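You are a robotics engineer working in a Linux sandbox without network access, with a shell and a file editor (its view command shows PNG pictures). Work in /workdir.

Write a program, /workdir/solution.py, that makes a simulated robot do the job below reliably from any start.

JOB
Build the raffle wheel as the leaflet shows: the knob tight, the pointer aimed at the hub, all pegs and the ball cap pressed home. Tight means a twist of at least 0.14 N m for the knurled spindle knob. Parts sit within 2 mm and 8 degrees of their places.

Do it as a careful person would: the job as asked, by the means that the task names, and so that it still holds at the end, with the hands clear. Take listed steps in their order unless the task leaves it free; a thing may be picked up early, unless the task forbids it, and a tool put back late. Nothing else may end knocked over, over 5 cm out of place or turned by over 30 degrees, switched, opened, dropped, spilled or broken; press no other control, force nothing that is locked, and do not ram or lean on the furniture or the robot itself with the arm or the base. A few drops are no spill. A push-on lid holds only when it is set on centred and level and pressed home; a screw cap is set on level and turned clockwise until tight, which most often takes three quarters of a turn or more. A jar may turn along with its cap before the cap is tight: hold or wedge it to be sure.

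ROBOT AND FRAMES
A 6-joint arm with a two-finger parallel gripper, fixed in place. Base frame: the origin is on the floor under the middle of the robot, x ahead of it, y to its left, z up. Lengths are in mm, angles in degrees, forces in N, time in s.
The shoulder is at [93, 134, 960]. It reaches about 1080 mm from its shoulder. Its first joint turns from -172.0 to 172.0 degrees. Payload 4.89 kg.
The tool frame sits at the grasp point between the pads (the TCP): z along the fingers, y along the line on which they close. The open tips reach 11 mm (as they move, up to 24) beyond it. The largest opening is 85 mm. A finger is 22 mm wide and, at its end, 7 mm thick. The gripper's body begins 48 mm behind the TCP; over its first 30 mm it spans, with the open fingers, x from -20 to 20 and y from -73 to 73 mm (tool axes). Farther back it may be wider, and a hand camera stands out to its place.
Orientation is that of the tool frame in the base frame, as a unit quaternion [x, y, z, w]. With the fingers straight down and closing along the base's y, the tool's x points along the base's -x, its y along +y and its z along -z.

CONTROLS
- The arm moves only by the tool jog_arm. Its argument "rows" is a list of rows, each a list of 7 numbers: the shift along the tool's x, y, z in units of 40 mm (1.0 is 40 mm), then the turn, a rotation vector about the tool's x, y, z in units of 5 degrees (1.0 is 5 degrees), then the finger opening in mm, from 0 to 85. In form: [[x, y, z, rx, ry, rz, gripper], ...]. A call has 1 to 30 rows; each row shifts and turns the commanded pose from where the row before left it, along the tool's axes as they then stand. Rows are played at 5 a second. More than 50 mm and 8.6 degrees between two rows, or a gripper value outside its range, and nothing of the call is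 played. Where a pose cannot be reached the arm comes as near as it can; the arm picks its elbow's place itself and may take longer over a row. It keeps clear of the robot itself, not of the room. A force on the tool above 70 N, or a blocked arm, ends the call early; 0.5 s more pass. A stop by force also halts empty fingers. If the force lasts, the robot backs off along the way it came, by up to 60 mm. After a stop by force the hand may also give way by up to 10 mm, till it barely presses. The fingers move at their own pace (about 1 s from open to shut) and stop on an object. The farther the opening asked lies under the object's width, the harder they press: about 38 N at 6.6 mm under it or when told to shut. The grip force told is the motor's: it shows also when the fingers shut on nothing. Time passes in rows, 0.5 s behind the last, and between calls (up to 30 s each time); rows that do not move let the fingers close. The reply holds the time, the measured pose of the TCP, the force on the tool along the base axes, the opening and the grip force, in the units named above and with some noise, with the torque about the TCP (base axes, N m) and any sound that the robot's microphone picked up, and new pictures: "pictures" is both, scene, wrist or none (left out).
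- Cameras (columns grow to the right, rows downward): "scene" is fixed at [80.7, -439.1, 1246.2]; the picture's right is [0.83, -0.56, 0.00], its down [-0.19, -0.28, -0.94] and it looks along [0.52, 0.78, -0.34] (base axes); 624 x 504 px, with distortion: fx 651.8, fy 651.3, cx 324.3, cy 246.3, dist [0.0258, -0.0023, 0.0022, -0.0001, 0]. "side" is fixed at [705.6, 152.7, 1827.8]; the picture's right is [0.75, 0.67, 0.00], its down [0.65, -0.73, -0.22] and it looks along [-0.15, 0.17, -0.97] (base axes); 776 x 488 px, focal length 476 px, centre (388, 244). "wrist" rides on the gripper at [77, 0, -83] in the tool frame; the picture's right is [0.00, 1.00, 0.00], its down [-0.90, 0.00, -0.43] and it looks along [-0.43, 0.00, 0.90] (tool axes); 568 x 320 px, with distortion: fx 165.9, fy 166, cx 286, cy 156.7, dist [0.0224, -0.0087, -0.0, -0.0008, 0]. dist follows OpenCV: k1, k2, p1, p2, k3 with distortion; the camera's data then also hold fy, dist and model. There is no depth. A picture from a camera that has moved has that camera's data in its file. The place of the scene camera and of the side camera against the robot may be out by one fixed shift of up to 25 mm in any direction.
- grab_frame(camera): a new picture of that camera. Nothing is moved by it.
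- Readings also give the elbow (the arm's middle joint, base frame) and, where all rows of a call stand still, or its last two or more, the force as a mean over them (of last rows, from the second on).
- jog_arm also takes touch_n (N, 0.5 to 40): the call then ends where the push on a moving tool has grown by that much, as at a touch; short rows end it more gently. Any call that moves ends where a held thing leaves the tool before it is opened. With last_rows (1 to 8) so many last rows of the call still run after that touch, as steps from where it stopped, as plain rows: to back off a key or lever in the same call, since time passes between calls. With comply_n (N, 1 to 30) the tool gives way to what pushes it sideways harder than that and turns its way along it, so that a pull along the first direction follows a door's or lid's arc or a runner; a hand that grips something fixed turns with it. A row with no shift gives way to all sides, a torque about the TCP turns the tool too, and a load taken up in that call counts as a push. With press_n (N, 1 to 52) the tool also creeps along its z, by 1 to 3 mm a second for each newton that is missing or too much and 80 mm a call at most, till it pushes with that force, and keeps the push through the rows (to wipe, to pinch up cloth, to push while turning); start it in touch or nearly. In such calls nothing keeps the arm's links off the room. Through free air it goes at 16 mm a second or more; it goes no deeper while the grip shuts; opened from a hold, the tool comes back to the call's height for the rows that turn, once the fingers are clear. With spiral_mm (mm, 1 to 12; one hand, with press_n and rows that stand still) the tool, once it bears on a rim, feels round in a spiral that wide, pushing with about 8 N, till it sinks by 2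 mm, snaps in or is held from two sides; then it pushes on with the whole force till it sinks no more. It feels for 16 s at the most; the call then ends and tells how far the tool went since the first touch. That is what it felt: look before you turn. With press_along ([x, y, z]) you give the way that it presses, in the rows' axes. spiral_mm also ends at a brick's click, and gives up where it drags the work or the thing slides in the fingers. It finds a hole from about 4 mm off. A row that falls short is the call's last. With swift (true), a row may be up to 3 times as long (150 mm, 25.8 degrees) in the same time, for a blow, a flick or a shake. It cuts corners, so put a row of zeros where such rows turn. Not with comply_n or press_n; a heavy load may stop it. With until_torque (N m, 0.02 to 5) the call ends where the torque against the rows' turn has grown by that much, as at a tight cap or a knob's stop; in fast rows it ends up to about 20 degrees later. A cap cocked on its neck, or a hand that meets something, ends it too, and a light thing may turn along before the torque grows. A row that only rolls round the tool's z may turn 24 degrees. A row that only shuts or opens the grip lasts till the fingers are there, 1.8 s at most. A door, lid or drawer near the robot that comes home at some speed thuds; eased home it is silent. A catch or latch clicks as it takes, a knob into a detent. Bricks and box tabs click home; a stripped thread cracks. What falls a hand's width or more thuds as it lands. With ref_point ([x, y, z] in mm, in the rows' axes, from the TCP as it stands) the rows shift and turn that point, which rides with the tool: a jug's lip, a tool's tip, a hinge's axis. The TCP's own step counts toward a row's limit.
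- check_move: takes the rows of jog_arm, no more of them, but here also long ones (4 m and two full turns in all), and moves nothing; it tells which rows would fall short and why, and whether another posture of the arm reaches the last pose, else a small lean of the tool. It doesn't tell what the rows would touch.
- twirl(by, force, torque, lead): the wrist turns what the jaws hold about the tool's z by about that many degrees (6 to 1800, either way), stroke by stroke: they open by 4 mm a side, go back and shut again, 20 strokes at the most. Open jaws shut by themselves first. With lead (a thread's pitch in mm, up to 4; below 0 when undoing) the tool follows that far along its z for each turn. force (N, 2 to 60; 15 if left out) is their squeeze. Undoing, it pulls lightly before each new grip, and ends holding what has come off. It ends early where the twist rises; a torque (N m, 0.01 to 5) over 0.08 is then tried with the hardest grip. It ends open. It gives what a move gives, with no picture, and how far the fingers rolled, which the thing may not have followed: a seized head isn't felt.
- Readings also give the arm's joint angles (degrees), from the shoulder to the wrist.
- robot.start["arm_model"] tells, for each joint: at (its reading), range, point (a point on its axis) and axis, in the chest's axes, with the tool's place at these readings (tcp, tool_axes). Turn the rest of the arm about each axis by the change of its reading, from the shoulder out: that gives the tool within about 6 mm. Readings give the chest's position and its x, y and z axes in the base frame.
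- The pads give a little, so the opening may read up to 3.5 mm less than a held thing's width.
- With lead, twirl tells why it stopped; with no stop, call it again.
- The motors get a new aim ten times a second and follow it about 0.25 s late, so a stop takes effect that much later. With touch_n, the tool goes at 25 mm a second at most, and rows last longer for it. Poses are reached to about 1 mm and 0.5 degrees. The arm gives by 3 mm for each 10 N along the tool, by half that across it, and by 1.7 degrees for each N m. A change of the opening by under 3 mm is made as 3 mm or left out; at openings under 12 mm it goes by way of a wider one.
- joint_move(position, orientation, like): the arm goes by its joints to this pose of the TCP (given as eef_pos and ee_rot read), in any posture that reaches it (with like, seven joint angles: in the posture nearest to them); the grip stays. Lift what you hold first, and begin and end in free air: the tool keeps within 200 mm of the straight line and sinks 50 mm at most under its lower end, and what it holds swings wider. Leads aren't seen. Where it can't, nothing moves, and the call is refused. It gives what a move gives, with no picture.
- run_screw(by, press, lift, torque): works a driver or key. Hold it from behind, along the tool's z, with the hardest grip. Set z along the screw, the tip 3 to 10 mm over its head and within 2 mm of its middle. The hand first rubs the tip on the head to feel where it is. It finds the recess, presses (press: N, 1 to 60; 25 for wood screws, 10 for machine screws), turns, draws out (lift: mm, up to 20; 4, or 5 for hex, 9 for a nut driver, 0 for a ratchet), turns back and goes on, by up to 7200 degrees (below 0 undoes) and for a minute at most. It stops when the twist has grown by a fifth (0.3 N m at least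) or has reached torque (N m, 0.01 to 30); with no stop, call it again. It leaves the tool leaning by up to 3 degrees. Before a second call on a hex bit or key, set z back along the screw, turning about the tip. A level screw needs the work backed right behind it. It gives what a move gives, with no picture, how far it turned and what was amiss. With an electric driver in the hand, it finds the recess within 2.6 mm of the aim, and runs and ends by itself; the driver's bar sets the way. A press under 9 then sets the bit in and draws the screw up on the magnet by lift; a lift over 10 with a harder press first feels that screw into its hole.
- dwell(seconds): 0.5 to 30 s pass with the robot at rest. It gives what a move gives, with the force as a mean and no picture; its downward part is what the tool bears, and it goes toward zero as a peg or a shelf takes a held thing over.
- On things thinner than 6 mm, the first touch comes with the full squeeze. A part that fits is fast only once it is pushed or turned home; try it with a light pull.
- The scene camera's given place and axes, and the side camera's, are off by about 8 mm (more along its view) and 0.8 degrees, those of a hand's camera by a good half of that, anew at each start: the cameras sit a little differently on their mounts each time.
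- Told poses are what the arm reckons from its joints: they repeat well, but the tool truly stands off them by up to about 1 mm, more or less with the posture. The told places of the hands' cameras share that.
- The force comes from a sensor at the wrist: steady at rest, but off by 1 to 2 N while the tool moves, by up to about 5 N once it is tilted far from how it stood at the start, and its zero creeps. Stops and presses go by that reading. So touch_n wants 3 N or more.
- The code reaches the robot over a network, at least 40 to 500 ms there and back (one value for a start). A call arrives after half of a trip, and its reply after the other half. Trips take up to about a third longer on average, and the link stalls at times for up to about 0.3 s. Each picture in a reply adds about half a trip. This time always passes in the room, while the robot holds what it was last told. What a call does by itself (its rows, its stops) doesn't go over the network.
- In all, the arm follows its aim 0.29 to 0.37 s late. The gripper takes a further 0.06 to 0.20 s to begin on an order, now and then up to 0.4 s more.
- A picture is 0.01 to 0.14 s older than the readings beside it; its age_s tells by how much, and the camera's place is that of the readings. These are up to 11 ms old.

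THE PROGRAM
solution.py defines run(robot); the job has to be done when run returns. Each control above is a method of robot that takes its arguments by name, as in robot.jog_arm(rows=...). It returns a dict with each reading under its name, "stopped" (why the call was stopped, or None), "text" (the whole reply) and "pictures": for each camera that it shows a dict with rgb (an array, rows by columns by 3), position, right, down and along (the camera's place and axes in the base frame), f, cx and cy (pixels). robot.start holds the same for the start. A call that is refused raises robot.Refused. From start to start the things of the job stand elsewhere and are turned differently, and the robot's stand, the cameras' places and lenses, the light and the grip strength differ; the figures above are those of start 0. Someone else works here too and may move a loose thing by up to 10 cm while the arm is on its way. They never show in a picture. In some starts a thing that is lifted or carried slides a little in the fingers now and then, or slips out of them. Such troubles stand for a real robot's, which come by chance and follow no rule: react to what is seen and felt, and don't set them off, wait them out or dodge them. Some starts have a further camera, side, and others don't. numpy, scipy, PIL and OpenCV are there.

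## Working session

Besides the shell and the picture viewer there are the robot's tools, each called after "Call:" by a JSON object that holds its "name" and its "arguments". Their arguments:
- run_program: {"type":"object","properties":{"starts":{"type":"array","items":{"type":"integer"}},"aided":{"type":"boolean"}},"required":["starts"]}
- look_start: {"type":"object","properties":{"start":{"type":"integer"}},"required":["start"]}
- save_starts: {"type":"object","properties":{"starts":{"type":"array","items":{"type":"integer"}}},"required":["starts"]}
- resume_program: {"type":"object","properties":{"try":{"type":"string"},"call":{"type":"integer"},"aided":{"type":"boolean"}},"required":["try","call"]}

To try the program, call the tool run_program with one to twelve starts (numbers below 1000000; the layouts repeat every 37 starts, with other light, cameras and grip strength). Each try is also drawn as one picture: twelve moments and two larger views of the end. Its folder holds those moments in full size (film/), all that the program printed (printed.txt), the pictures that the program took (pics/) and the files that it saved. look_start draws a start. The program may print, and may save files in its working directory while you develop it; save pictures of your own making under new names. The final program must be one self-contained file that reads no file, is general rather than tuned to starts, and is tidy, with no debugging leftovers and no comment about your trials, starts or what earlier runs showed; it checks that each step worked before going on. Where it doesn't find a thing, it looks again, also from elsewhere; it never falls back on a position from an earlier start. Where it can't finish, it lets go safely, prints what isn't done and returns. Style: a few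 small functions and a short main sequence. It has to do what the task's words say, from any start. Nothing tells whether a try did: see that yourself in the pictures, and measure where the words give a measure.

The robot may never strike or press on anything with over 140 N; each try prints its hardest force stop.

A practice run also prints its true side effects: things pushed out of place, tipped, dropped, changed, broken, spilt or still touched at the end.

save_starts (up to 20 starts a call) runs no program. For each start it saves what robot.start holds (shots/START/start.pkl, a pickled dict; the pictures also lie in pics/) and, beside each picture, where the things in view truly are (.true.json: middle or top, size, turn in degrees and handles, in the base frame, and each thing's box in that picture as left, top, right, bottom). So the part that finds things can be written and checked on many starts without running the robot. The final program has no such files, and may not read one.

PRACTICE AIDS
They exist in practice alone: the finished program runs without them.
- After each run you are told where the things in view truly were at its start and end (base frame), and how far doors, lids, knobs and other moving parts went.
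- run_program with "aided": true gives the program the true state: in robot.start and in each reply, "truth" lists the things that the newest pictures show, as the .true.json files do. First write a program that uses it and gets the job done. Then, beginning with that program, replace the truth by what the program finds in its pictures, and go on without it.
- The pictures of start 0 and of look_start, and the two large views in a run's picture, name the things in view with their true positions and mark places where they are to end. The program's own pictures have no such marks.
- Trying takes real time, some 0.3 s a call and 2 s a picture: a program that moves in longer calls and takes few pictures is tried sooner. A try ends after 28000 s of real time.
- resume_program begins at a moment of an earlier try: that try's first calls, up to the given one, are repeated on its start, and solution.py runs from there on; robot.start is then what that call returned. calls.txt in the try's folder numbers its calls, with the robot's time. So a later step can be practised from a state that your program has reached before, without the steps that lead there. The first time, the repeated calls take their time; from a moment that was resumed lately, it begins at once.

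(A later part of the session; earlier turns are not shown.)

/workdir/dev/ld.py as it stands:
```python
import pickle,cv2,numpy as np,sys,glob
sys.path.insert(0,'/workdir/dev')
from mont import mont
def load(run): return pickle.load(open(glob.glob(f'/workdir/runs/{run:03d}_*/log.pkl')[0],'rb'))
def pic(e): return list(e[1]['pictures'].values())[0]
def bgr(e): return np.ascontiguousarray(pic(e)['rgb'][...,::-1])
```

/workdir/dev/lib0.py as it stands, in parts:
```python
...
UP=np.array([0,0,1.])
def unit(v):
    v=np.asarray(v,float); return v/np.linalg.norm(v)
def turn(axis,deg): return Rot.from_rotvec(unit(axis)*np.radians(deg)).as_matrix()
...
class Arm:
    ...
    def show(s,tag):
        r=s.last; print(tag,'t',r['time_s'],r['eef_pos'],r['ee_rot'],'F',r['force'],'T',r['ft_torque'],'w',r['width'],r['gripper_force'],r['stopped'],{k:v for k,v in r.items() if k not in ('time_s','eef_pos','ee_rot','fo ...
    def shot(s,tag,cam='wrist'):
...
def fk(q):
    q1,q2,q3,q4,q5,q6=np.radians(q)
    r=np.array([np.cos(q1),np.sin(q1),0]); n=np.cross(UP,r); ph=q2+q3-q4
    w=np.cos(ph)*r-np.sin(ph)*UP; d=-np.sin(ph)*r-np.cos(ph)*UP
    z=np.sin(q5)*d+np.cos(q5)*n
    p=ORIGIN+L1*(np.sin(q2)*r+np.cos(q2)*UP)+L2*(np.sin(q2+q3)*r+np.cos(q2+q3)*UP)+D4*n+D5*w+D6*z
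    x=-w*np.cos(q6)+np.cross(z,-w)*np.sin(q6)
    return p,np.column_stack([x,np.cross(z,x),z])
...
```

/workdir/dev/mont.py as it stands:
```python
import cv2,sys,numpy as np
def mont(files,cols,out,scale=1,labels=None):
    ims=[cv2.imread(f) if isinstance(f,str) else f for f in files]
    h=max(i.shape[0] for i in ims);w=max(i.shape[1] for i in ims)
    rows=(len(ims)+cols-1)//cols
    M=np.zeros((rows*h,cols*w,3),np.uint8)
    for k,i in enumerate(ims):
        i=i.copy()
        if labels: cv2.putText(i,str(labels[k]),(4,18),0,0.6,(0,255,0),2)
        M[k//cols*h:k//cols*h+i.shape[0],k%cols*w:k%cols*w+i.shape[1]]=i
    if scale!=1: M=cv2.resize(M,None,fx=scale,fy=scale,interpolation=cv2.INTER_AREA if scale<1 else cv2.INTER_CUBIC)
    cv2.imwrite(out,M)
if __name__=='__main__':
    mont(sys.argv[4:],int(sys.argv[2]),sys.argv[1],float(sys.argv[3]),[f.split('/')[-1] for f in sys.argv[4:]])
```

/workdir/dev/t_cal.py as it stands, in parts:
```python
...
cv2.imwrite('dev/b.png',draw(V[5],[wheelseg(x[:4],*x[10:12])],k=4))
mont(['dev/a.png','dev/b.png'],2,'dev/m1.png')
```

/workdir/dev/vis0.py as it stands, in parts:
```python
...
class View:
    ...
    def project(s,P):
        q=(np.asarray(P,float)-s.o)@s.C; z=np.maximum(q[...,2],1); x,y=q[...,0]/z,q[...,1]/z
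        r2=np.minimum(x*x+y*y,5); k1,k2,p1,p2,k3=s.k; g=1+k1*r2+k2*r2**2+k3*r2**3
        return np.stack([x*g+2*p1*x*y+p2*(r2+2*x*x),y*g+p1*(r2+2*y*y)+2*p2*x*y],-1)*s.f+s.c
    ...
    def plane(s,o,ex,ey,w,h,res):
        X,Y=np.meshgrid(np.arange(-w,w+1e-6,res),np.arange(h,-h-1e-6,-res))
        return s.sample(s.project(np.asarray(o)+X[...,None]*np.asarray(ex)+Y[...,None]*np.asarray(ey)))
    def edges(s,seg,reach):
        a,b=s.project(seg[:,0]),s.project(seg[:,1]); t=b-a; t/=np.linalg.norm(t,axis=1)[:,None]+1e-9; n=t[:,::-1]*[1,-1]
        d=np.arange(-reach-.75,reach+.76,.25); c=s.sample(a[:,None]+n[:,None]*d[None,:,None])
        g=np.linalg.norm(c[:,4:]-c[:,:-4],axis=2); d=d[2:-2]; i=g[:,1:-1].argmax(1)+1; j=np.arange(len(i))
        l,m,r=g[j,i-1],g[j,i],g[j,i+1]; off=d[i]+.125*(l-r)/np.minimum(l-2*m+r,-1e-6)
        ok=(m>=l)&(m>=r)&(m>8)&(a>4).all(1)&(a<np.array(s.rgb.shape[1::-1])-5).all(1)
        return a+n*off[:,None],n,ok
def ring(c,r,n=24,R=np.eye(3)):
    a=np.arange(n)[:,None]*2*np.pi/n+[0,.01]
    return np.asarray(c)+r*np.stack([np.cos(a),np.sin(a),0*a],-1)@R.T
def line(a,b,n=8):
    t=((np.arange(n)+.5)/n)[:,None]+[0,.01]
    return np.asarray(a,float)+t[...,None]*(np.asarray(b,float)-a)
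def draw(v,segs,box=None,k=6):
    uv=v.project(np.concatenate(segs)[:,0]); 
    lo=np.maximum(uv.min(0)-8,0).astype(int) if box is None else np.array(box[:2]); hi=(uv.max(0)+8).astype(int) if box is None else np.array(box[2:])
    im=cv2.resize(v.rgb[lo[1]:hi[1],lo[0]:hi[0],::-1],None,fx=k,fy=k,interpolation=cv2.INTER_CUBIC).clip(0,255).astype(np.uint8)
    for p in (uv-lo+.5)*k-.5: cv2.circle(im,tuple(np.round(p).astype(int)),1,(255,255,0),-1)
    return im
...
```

```bash
cd /workdir; cat > dev/t_geo.py <<'E'
import sys; sys.path.insert(0,'dev')
from ld import *; from vis0 import *
np.set_printoptions(suppress=True,linewidth=200)
X=np.array([-2.61,-3.43,0.74,0.27,-0.57,0.08,-0.11,0.18,0.37,0.32])
def mk(e):
    v=View(pic(e)); q=np.delete(e[2]['joint angles'],2)
    v.set(X[:6]); p,R=fk(q); p1,R1=fk(q+[0.12,*X[6:],0]); D=R1@R.T
    v.o=p1+D@(v.o-p); v.C=D@v.C; return v
L5=load(5);L4=load(4)
V5=[mk(e) for e in L5];V4=[mk(e) for e in L4]
ims=[]
def fit(name,V,model,x,reaches=(4,2.5,1.5,1.2),show=(0,),k=5):
    x=np.array(x,float)
    for reach in reaches:
        E=[v.edges(model(x,v),reach) for v in V]
        r=least_squares(lambda x:np.concatenate([((v.project(model(x,v)[:,0])-m)*n).sum(1)[ok] for v,(m,n,ok) in zip(V,E)]),x,loss='cauchy',f_scale=reach/5); x=r.x
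    print(name,x.round(2),np.median(np.abs(r.fun)).round(2))
    for i in show: ims.append(draw(V[i],[model(x,V[i])],k=k)[:420,:420])
    return x
def poly(pts,n=6): return np.concatenate([line(a,b,n) for a,b in zip(pts,np.roll(pts,-1,0))])
def rect(c,yaw,w,h,n=6): return poly(np.array([[w,h,0],[-w,h,0],[-w,-h,0],[w,-h,0]])/2@turn(UP,yaw).T+c,n)
def sphere(c,r,v):
    d=v.o-c; D=np.linalg.norm(d); z=d/D; x=unit(np.cross(z,[1,0,0])); return ring(c+z*r*r/D,r*np.sqrt(1-r*r/D/D),24,np.column_stack([x,np.cross(z,x),z]))
def sides(a,b,r,v,n=6):
    a,b=np.array(a,float),np.array(b,float); s=unit(np.cross(b-a,v.o-a))*r; return np.concatenate([line(a+s,b+s,n),line(a-s,b-s,n)])
if __name__=='__main__':
    fit('base',[V4[0],V4[3],V4[4]],lambda x,v:rect(x[:3],x[3],x[4],x[5],30),[450,490,768,0,310,250],show=())
    print(V5[15].at([250+146/3.5,254/3.5],830),V5[19].at([250+(1135-980)/3.5,320/3.5],818),V5[22].at([250+(1864-1715)/3.5,215/3.5],818))
    fit('spindle',V5[15:19],lambda x,v:ring(x[:3],x[3]),[430,490,830,3.5],reaches=(2.5,1.5,1,1),k=12)
    fit('pin',V5[19:23],lambda x,v:ring(x[:3],x[3]),[580,490,816,3.5],reaches=(2.5,1.5,1,1),k=12,show=(0,1))
    fit('sq',V5[19:23],lambda x,v:rect(x[:3],0,x[3],x[3]),[580,490,808,10],reaches=(2.5,1.5,1,1),k=12,show=(0,1))
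    fit('hub',V5[:8],lambda x,v:np.concatenate([ring(x[:3],x[3],48),ring(x[:3],x[4])]),[111,457,782,20,6],show=(5,))
    fit('collar',[V4[7],V4[10],V4[12],V4[5]],lambda x,v:np.concatenate([ring(x[:3],x[3],48),ring(x[:3],x[4])]),[790,387,760,16,6],reaches=(2,1.5,1,1))
    fit('washer',[V4[10],V4[12],V5[27],V5[28]],lambda x,v:np.concatenate([ring(x[:3],x[3],48),ring(x[:3],x[4])]),[876,545,755,15,6],reaches=(2,1.5,1,1))
    fit('pillar',[V4[5],V4[6],V4[7],V4[9]],lambda x,v:np.concatenate([rect(x[:3],x[3],x[4],x[4]),rect(x[:3],x[3],x[5],x[5])]),[726,394,780,19,26,11],reaches=(2,1.5,1,1),show=(1,))
    print(V5[27].at([236+235/3.8,55+262/3.8],767))
    fit('ball',V5[27:30]+[V4[10]],lambda x,v:sphere(x[:3],x[3],v),[*V5[27].at([236+235/3.8,55+262/3.8],767),9],k=8)
    fit('rack',[V4[5],V4[12],V5[38]],lambda x,v:np.concatenate([rect(x[:3],x[3],x[4],x[5],20)]+[ring(x[:3]+[i*46-69,-46,0],x[6],12) for i in range(4)]),[740,555,765,0,180,134,3],show=(0,),k=1.3)
    fit('pegtop',[V4[5],V4[12],V5[38],V4[6]],lambda x,v:ring(x[:3],x[3]),[717,555,789,5],reaches=(2,1.5,1,1),k=10,show=(0,1))
    R=turn(UP,14); ims.append(V5[33].plane([702,332,760],R[:,0],R[:,1],50,20,.25)[...,::-1].clip(0,255).astype(np.uint8))
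    for v in (V5[39],V4[10]):
        c=np.array([796,461,756.]); u=turn(UP,48)[:,0]; ims.append(v.plane(c,u,unit(np.cross(v.o-c,u)),20,10,.1)[...,::-1].clip(0,255).astype(np.uint8))
    v=V4[5]; c=np.array([710,445,756.]); u=turn(UP,-130)[:,0]; ims.append(v.plane(c,u,unit(np.cross(v.o-c,u)),20,10,.1)[...,::-1].clip(0,255).astype(np.uint8))
    mont(ims,4,'dev/m1.png')
E
python3 dev/t_geo.py
```

```text
base [449.95 488.56 769.55  -0.07 308.52 248.36] 0.11
[424.5162085  488.98651512 830.        ] [573.72264287 488.43560298 818.        ] [574.02966844 489.19414259 818.        ]
spindle [430.39 490.25 829.36   3.1 ] 0.4
pin [580.3  489.84 819.83   2.95] 0.23
sq [580.96 488.56 808.56   9.  ] 0.21
hub [109.98 455.82 781.39  19.76   6.31] 0.25
collar [790.   385.5  759.81  15.36   6.35] 0.18
washer [876.15 543.52 754.18  15.08   5.34] 0.22
pillar [725.29 393.37 779.7   18.8   25.72  10.89] 0.21
[878.96161667 425.02452893 767.        ]
ball [881.84 426.31 763.92   8.98] 0.23
rack [739.89 553.58 764.83  -0.07 175.95 130.1    3.67] 0.2
pegtop [716.35 553.13 789.18   5.45] 0.31
```

View /workdir/dev/m1.png

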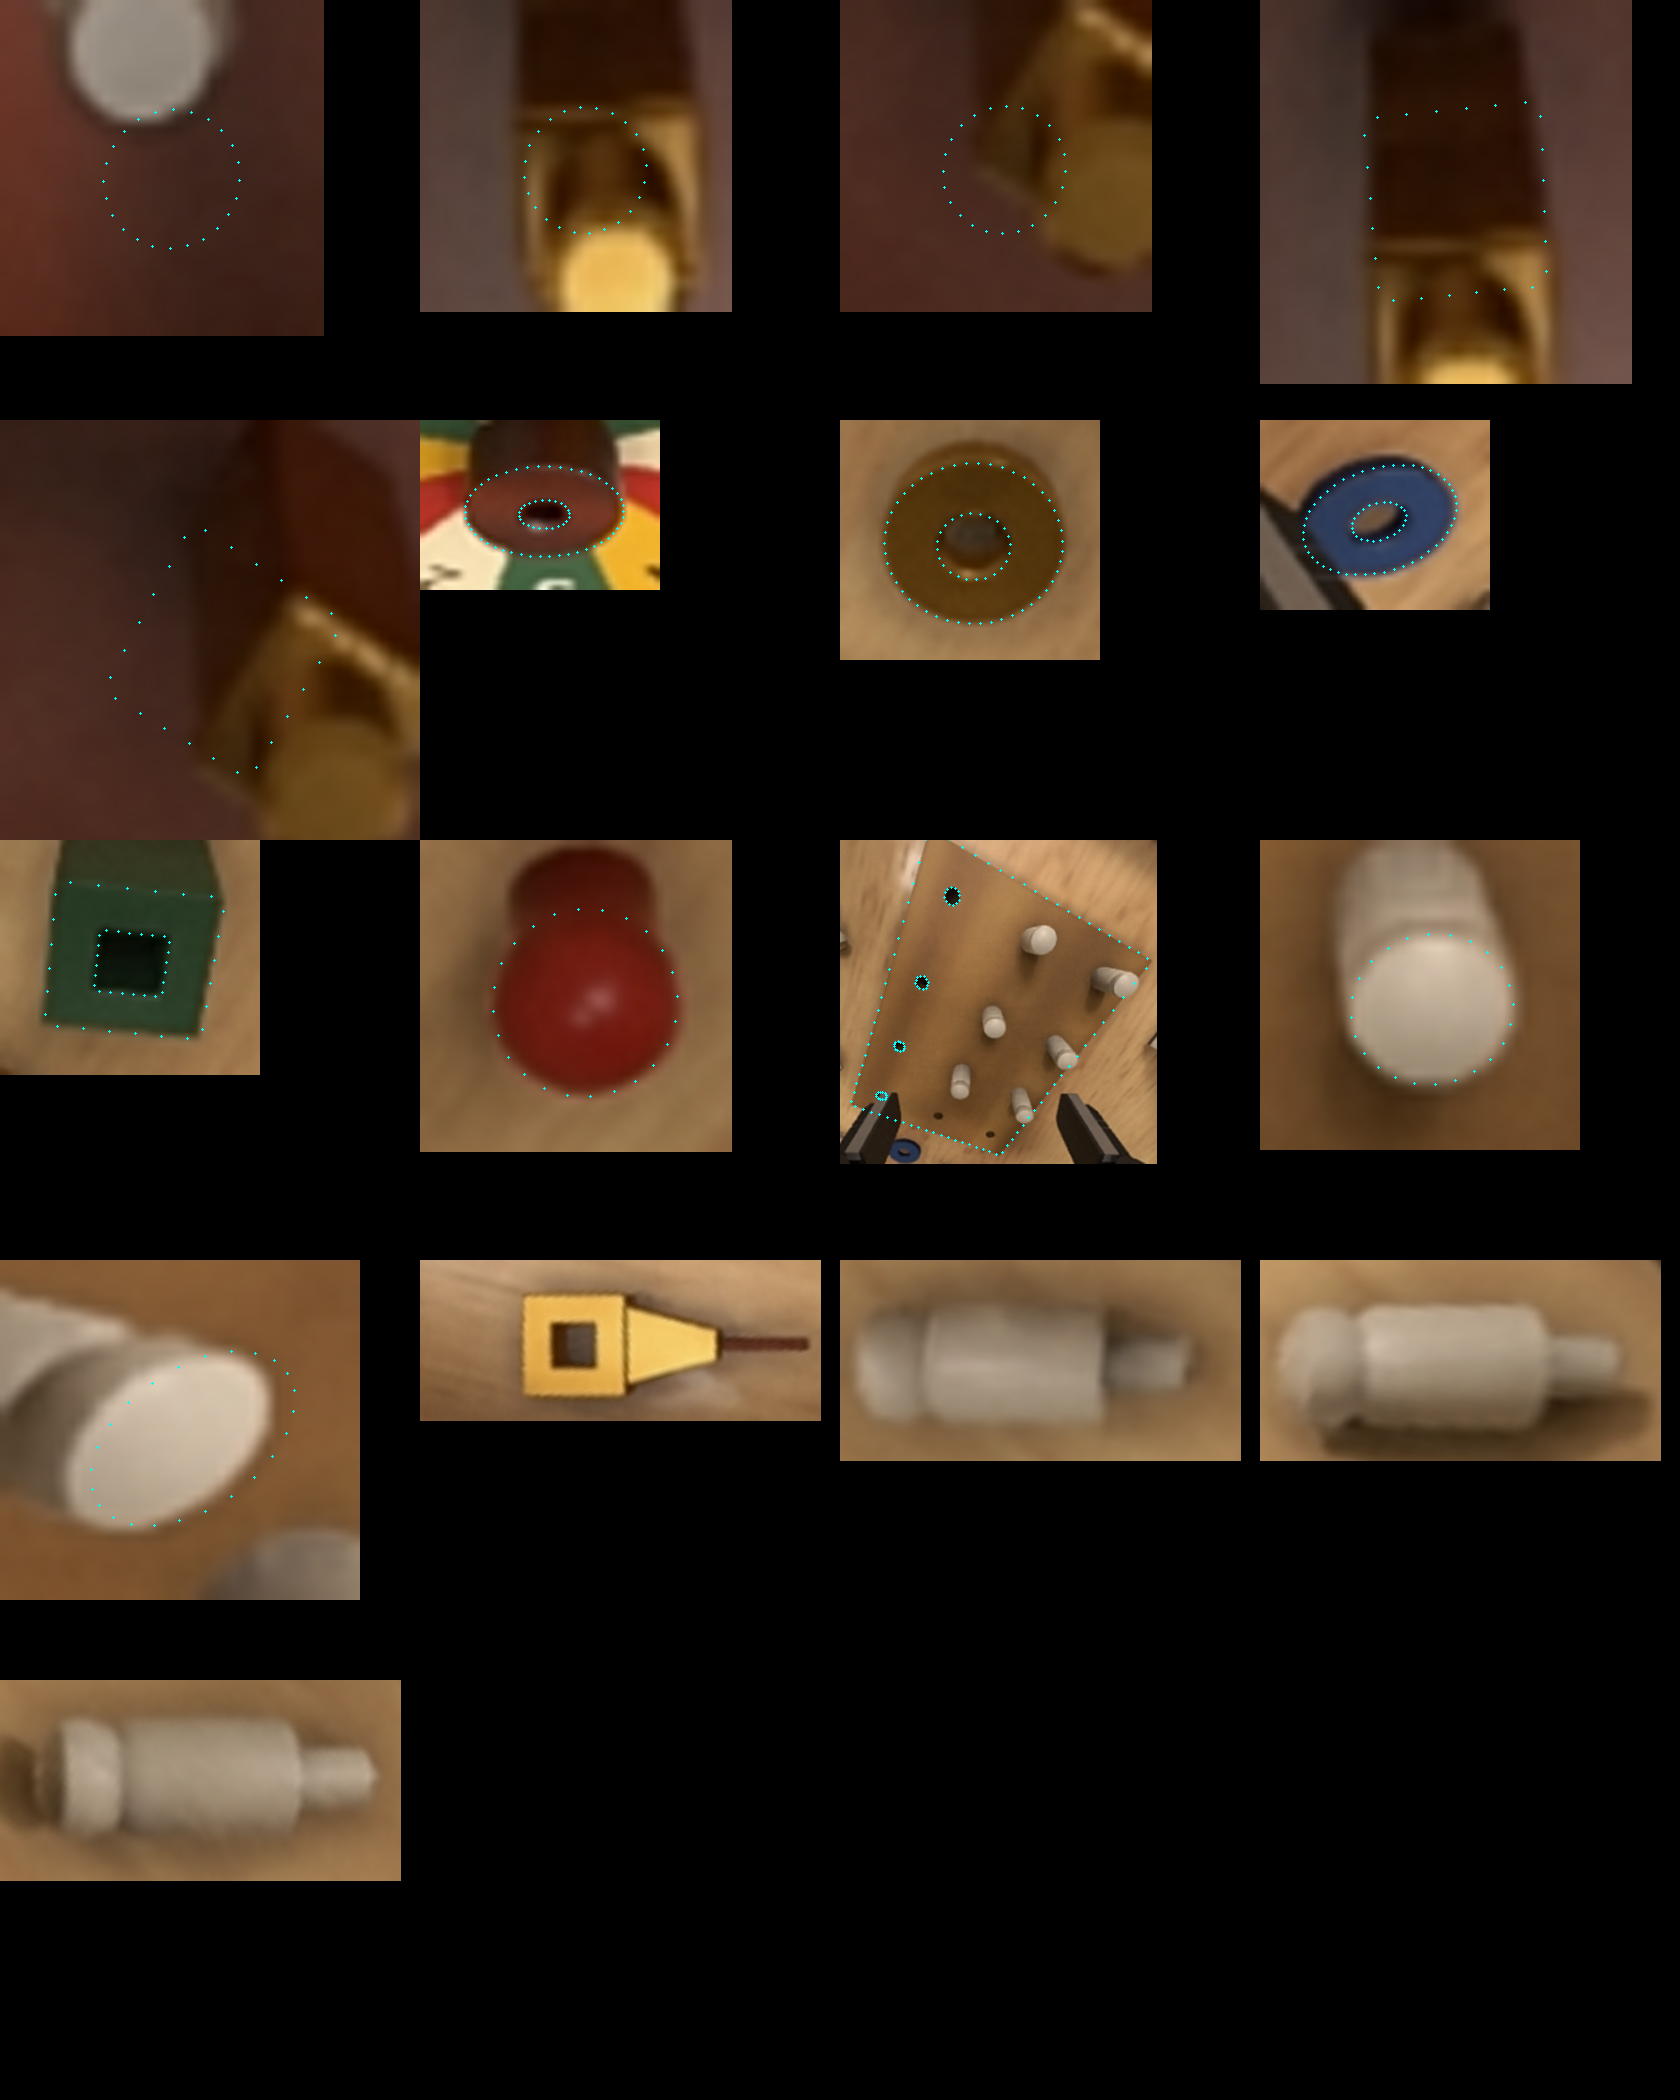

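```bash
cd /workdir; cat > dev/t_geo2.py <<'E'
from t_geo import *
def tri(obs):
    A=np.zeros((3,3));b=np.zeros(3)
    for v,uv in obs:
        d=v.ray(uv); P=np.eye(3)-np.outer(d,d); A+=P; b+=P@v.o
    return np.linalg.solve(A,b)
f=lambda i,x,y:(V5[i],[250+(x-245*(i-15)+.5)/3.5-.5,(y+.5)/3.5-.5])
s=tri([f(15,146,254),f(16,419,273),f(17,673,304),f(18,891,322)]); p=tri([f(19,1135,320),f(20,1416,290),f(21,1660,242),f(22,1865,219)]); print(s,p)
s=fit('spindle',V5[15:19],lambda x,v:ring(x[:3],x[3]),[*s,3.5],reaches=(1.5,1,1),k=10)
fit('shaft',V5[15:19],lambda x,v:sides([*x[:2],772],[*x[:2],805],x[2],v,12),[*s[:2],5],reaches=(1.5,1,1),k=6,show=(3,))
p=fit('pin',V5[19:23],lambda x,v:ring(x[:3],x[3]),[*p,3.5],reaches=(1.5,1,1),k=10,show=(1,))
fit('sq',V5[19:23],lambda x,v:rect(x[:3],0,x[3],x[3]),[*p[:2],p[2]-9,10],reaches=(2,1.5,1,1),k=10,show=(1,))
def prof(v,c,w,h,res=.2):
    ex=unit(np.cross(UP,v.o-c)); im=v.plane(c,ex,UP,w,h,res)[...,::-1].clip(0,255).astype(np.uint8).copy()
    for z in range(750,840,10):
        y=int((c[2]+h-z)/res); cv2.line(im,(0,y),(10,y),(0,255,0)); cv2.putText(im,str(z),(12,y+4),0,.35,(0,255,0))
    ims.append(im)
prof(V4[1],np.array([*s[:2],800]),20,40); prof(V5[22],np.array([*s[:2],800]),20,40); prof(V5[15],np.array([*p[:2],800]),20,40)
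for v in (V5[34],V5[36],V5[39]): prof(v,np.array([777,292,762.]),25,25,.15)
for v in (V4[7],V5[39]): prof(v,np.array([881.8,426.3,762.]),25,25,.15)
mont(ims,6,'dev/m1.png',.85)
# low scene views
ims=[]
import json
for s_ in (5,10,19,4,8,29,22,24):
    t=[t for t in json.load(open(f'shots/{s_}/pics/000_scene.true.json'))['things'] if 'knob' in t['name']]
    if t:
        b=t[0]['box']; cx,cy=(b[0]+b[2])//2,(b[1]+b[3])//2; im=cv2.imread(f'shots/{s_}/pics/000_scene.png')[max(cy-20,0):cy+20,max(cx-20,0):cx+20]; ims.append(cv2.resize(im,None,fx=6,fy=6,interpolation=cv2.INTER_CUBIC))
mont(ims,8,'dev/m2.png',.85)
E
PYTHONPATH=dev python3 dev/t_geo2.py; grep -l "ball" shots/*/pics/*.true.json | head -3; grep -h -o '{"name": "[a-z ]*\(ball\|rack\|tray\|leaf\|block\)[^}]*}' shots/*/pics/*.true.json | head -8
```

```text
Traceback (most recent call last):
  File "/workdir/dev/t_geo2.py", line 1, in <module>
    from t_geo import *
  File "/workdir/dev/t_geo.py", line 2, in <module>
    from ld import *; from vis0 import *
    ^^^^^^^^^^^^^^^^
  File "/workdir/dev/ld.py", line 1, in <module>
    import pickle,cv2,numpy as np,sys,glob
ModuleNotFoundError: No module named 'cv2'
```

View /workdir/dev/m1.png

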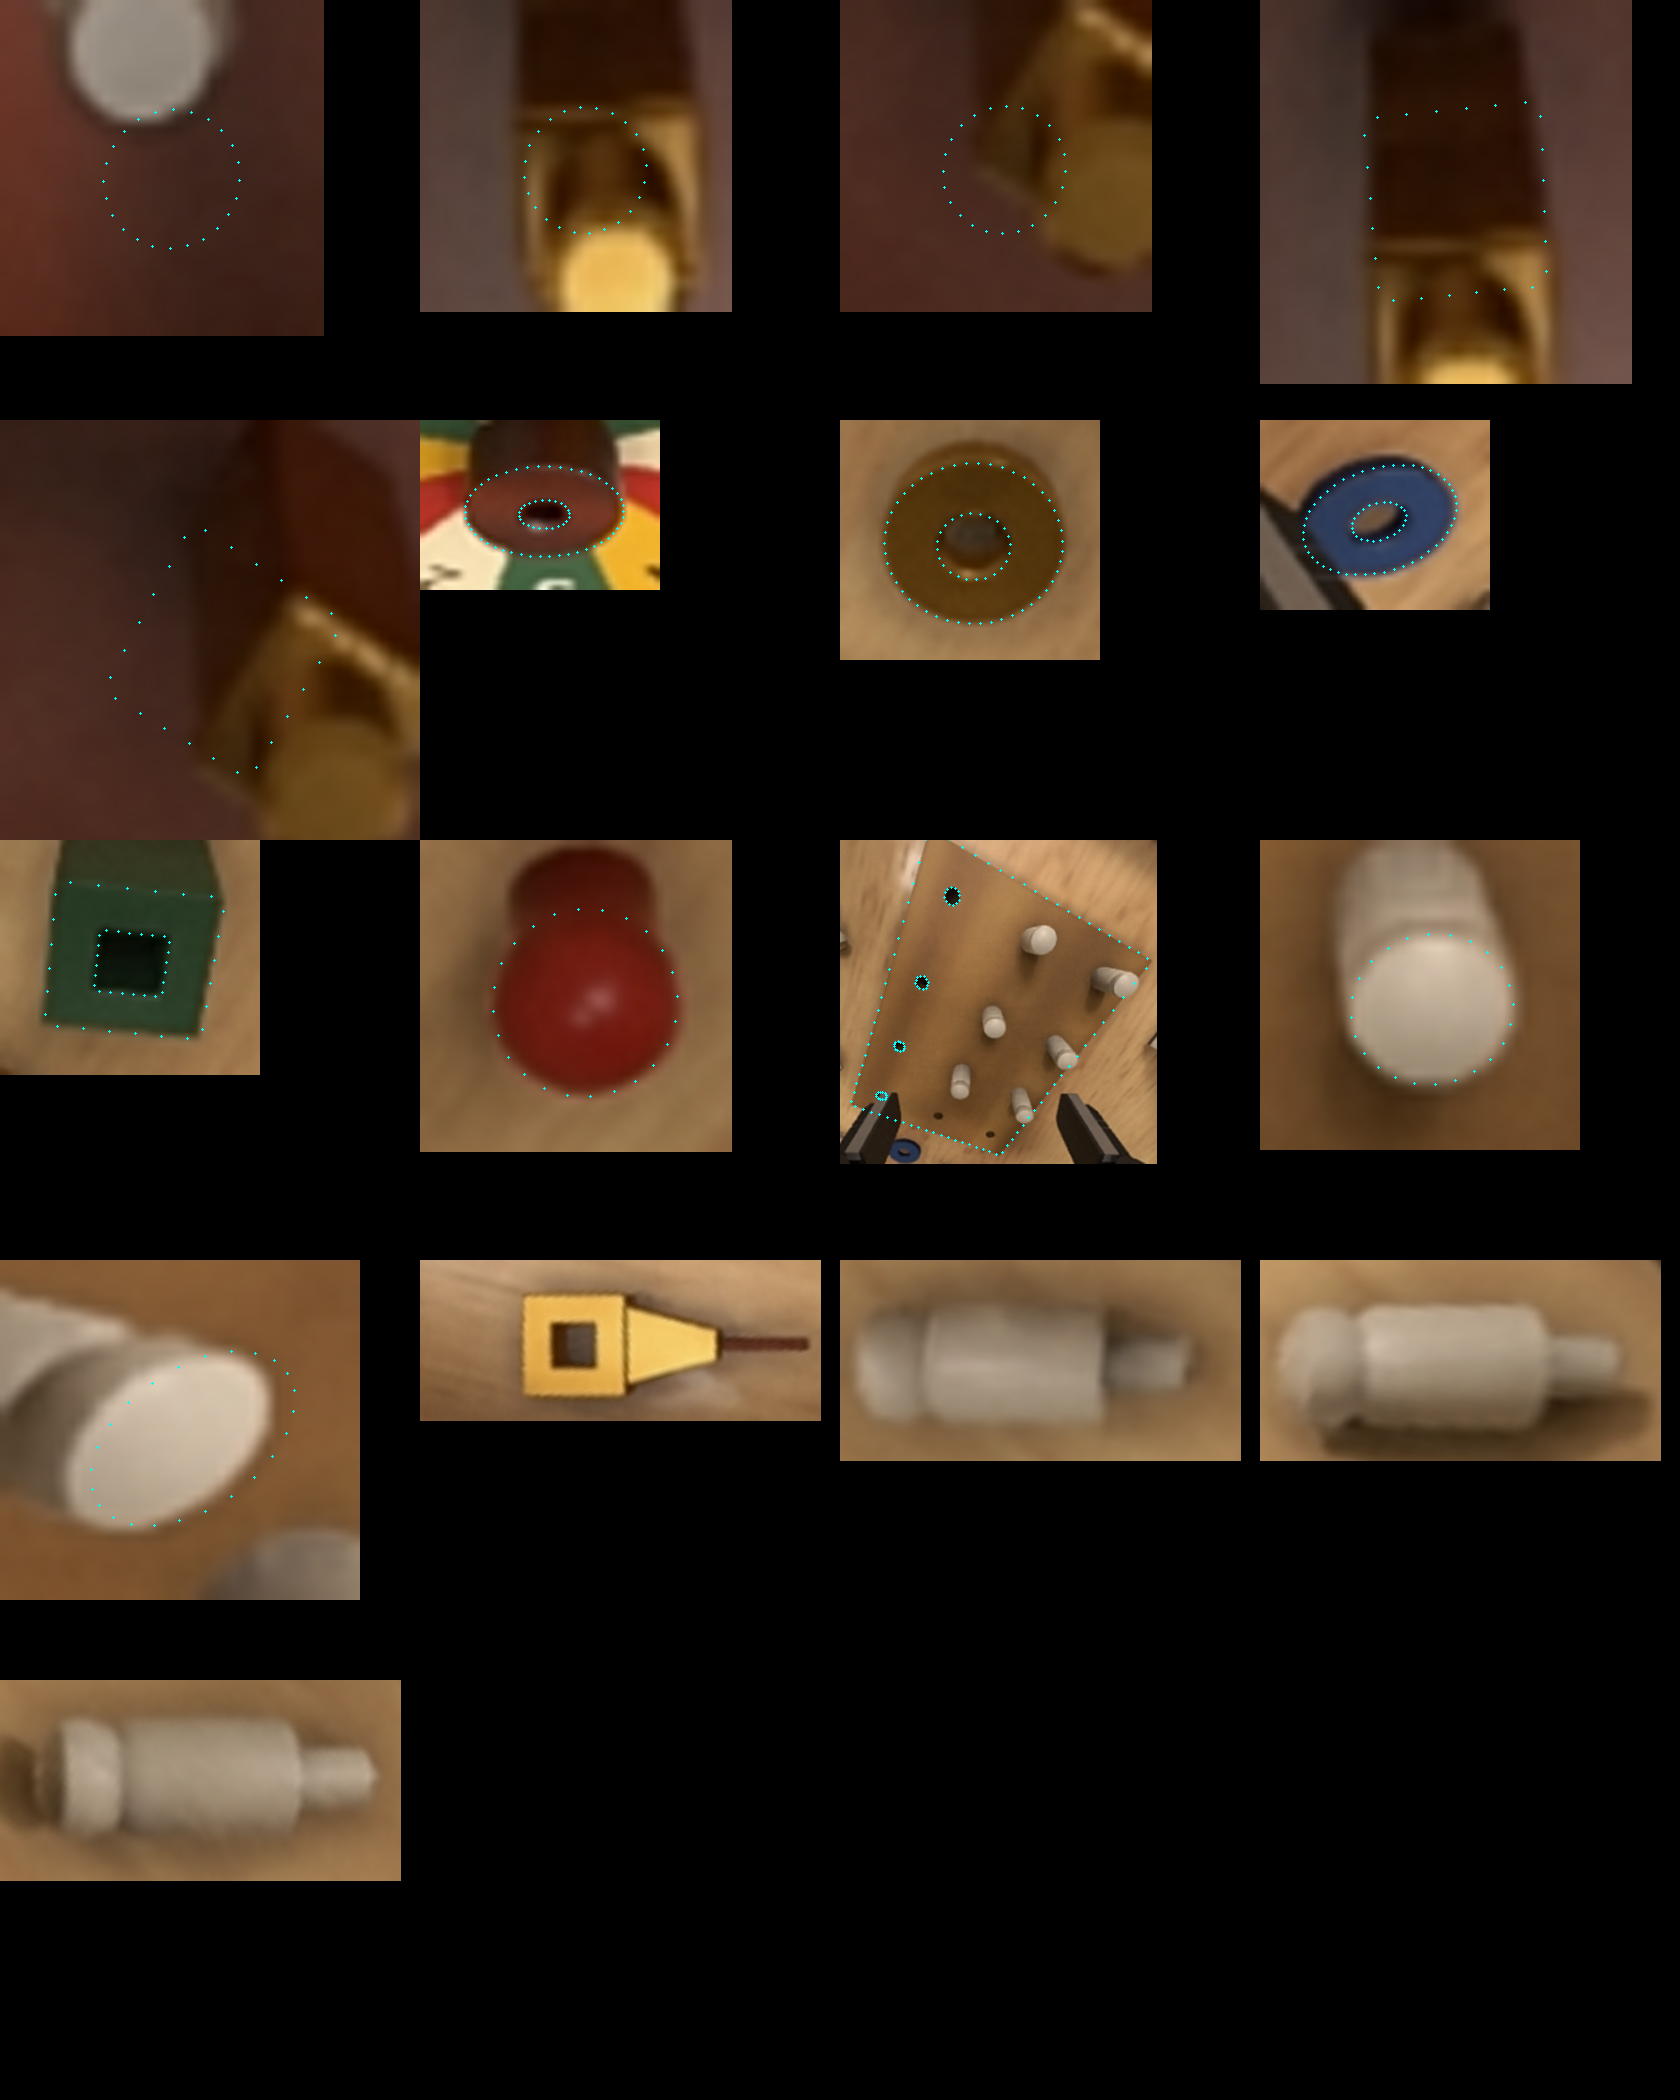

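View /workdir/dev/m2.png

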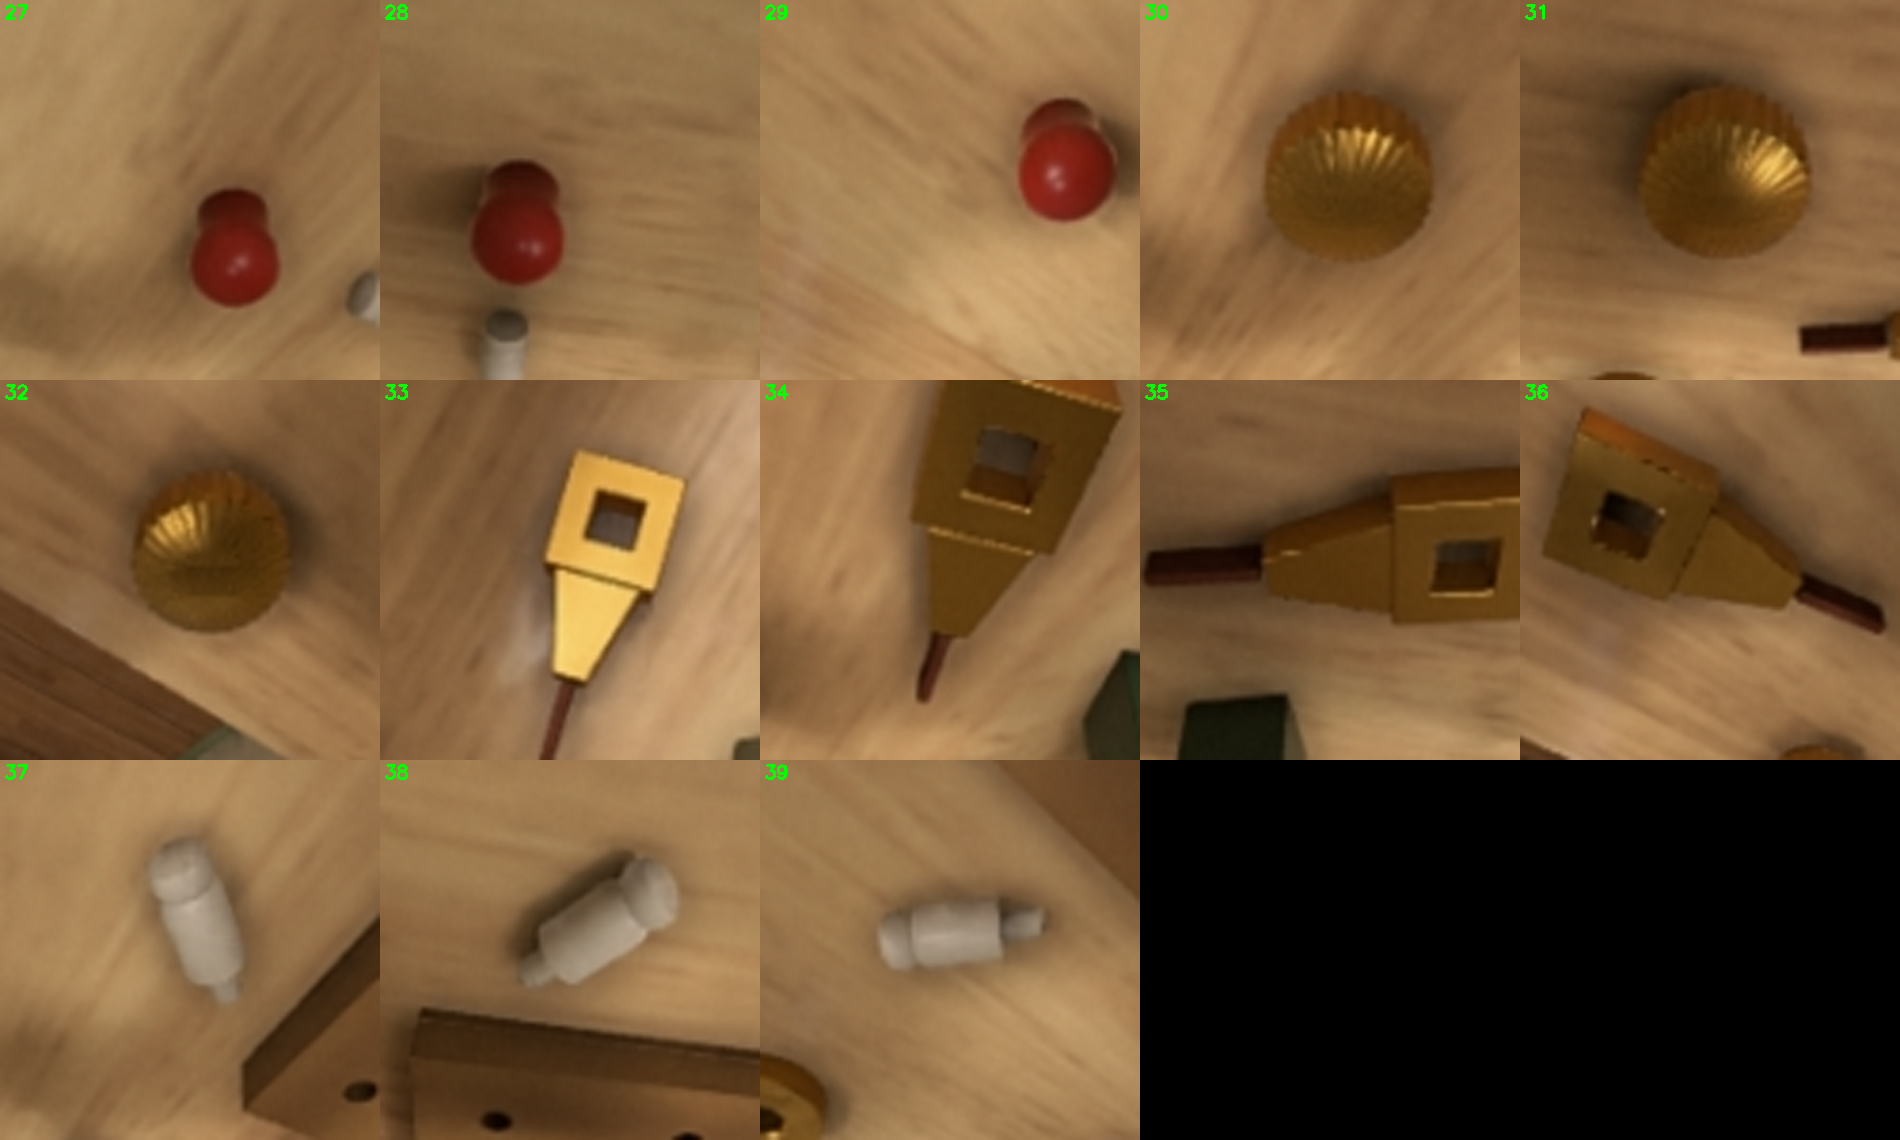

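```bash
cd /workdir; python3 dev/t_geo2.py && python3 - <<'E'
import cv2,numpy as np
a,b=cv2.imread('dev/m1.png'),cv2.imread('dev/m2.png'); w=max(a.shape[1],b.shape[1])
cv2.imwrite('dev/m1.png',np.vstack([np.pad(i,((0,0),(0,w-i.shape[1]),(0,0))) for i in (a,b)]))
E
```

```text
[424.73240722 488.83204061 829.00534014] [574.51710195 488.7589893  818.21299731]
spindle [424.74 488.82 829.62   3.02] 0.14
shaft [425.01 488.77   4.83] 0.12
pin [574.43 488.69 817.43   3.53] 0.32
sq [574.36 488.57 809.7    9.19] 0.18
```

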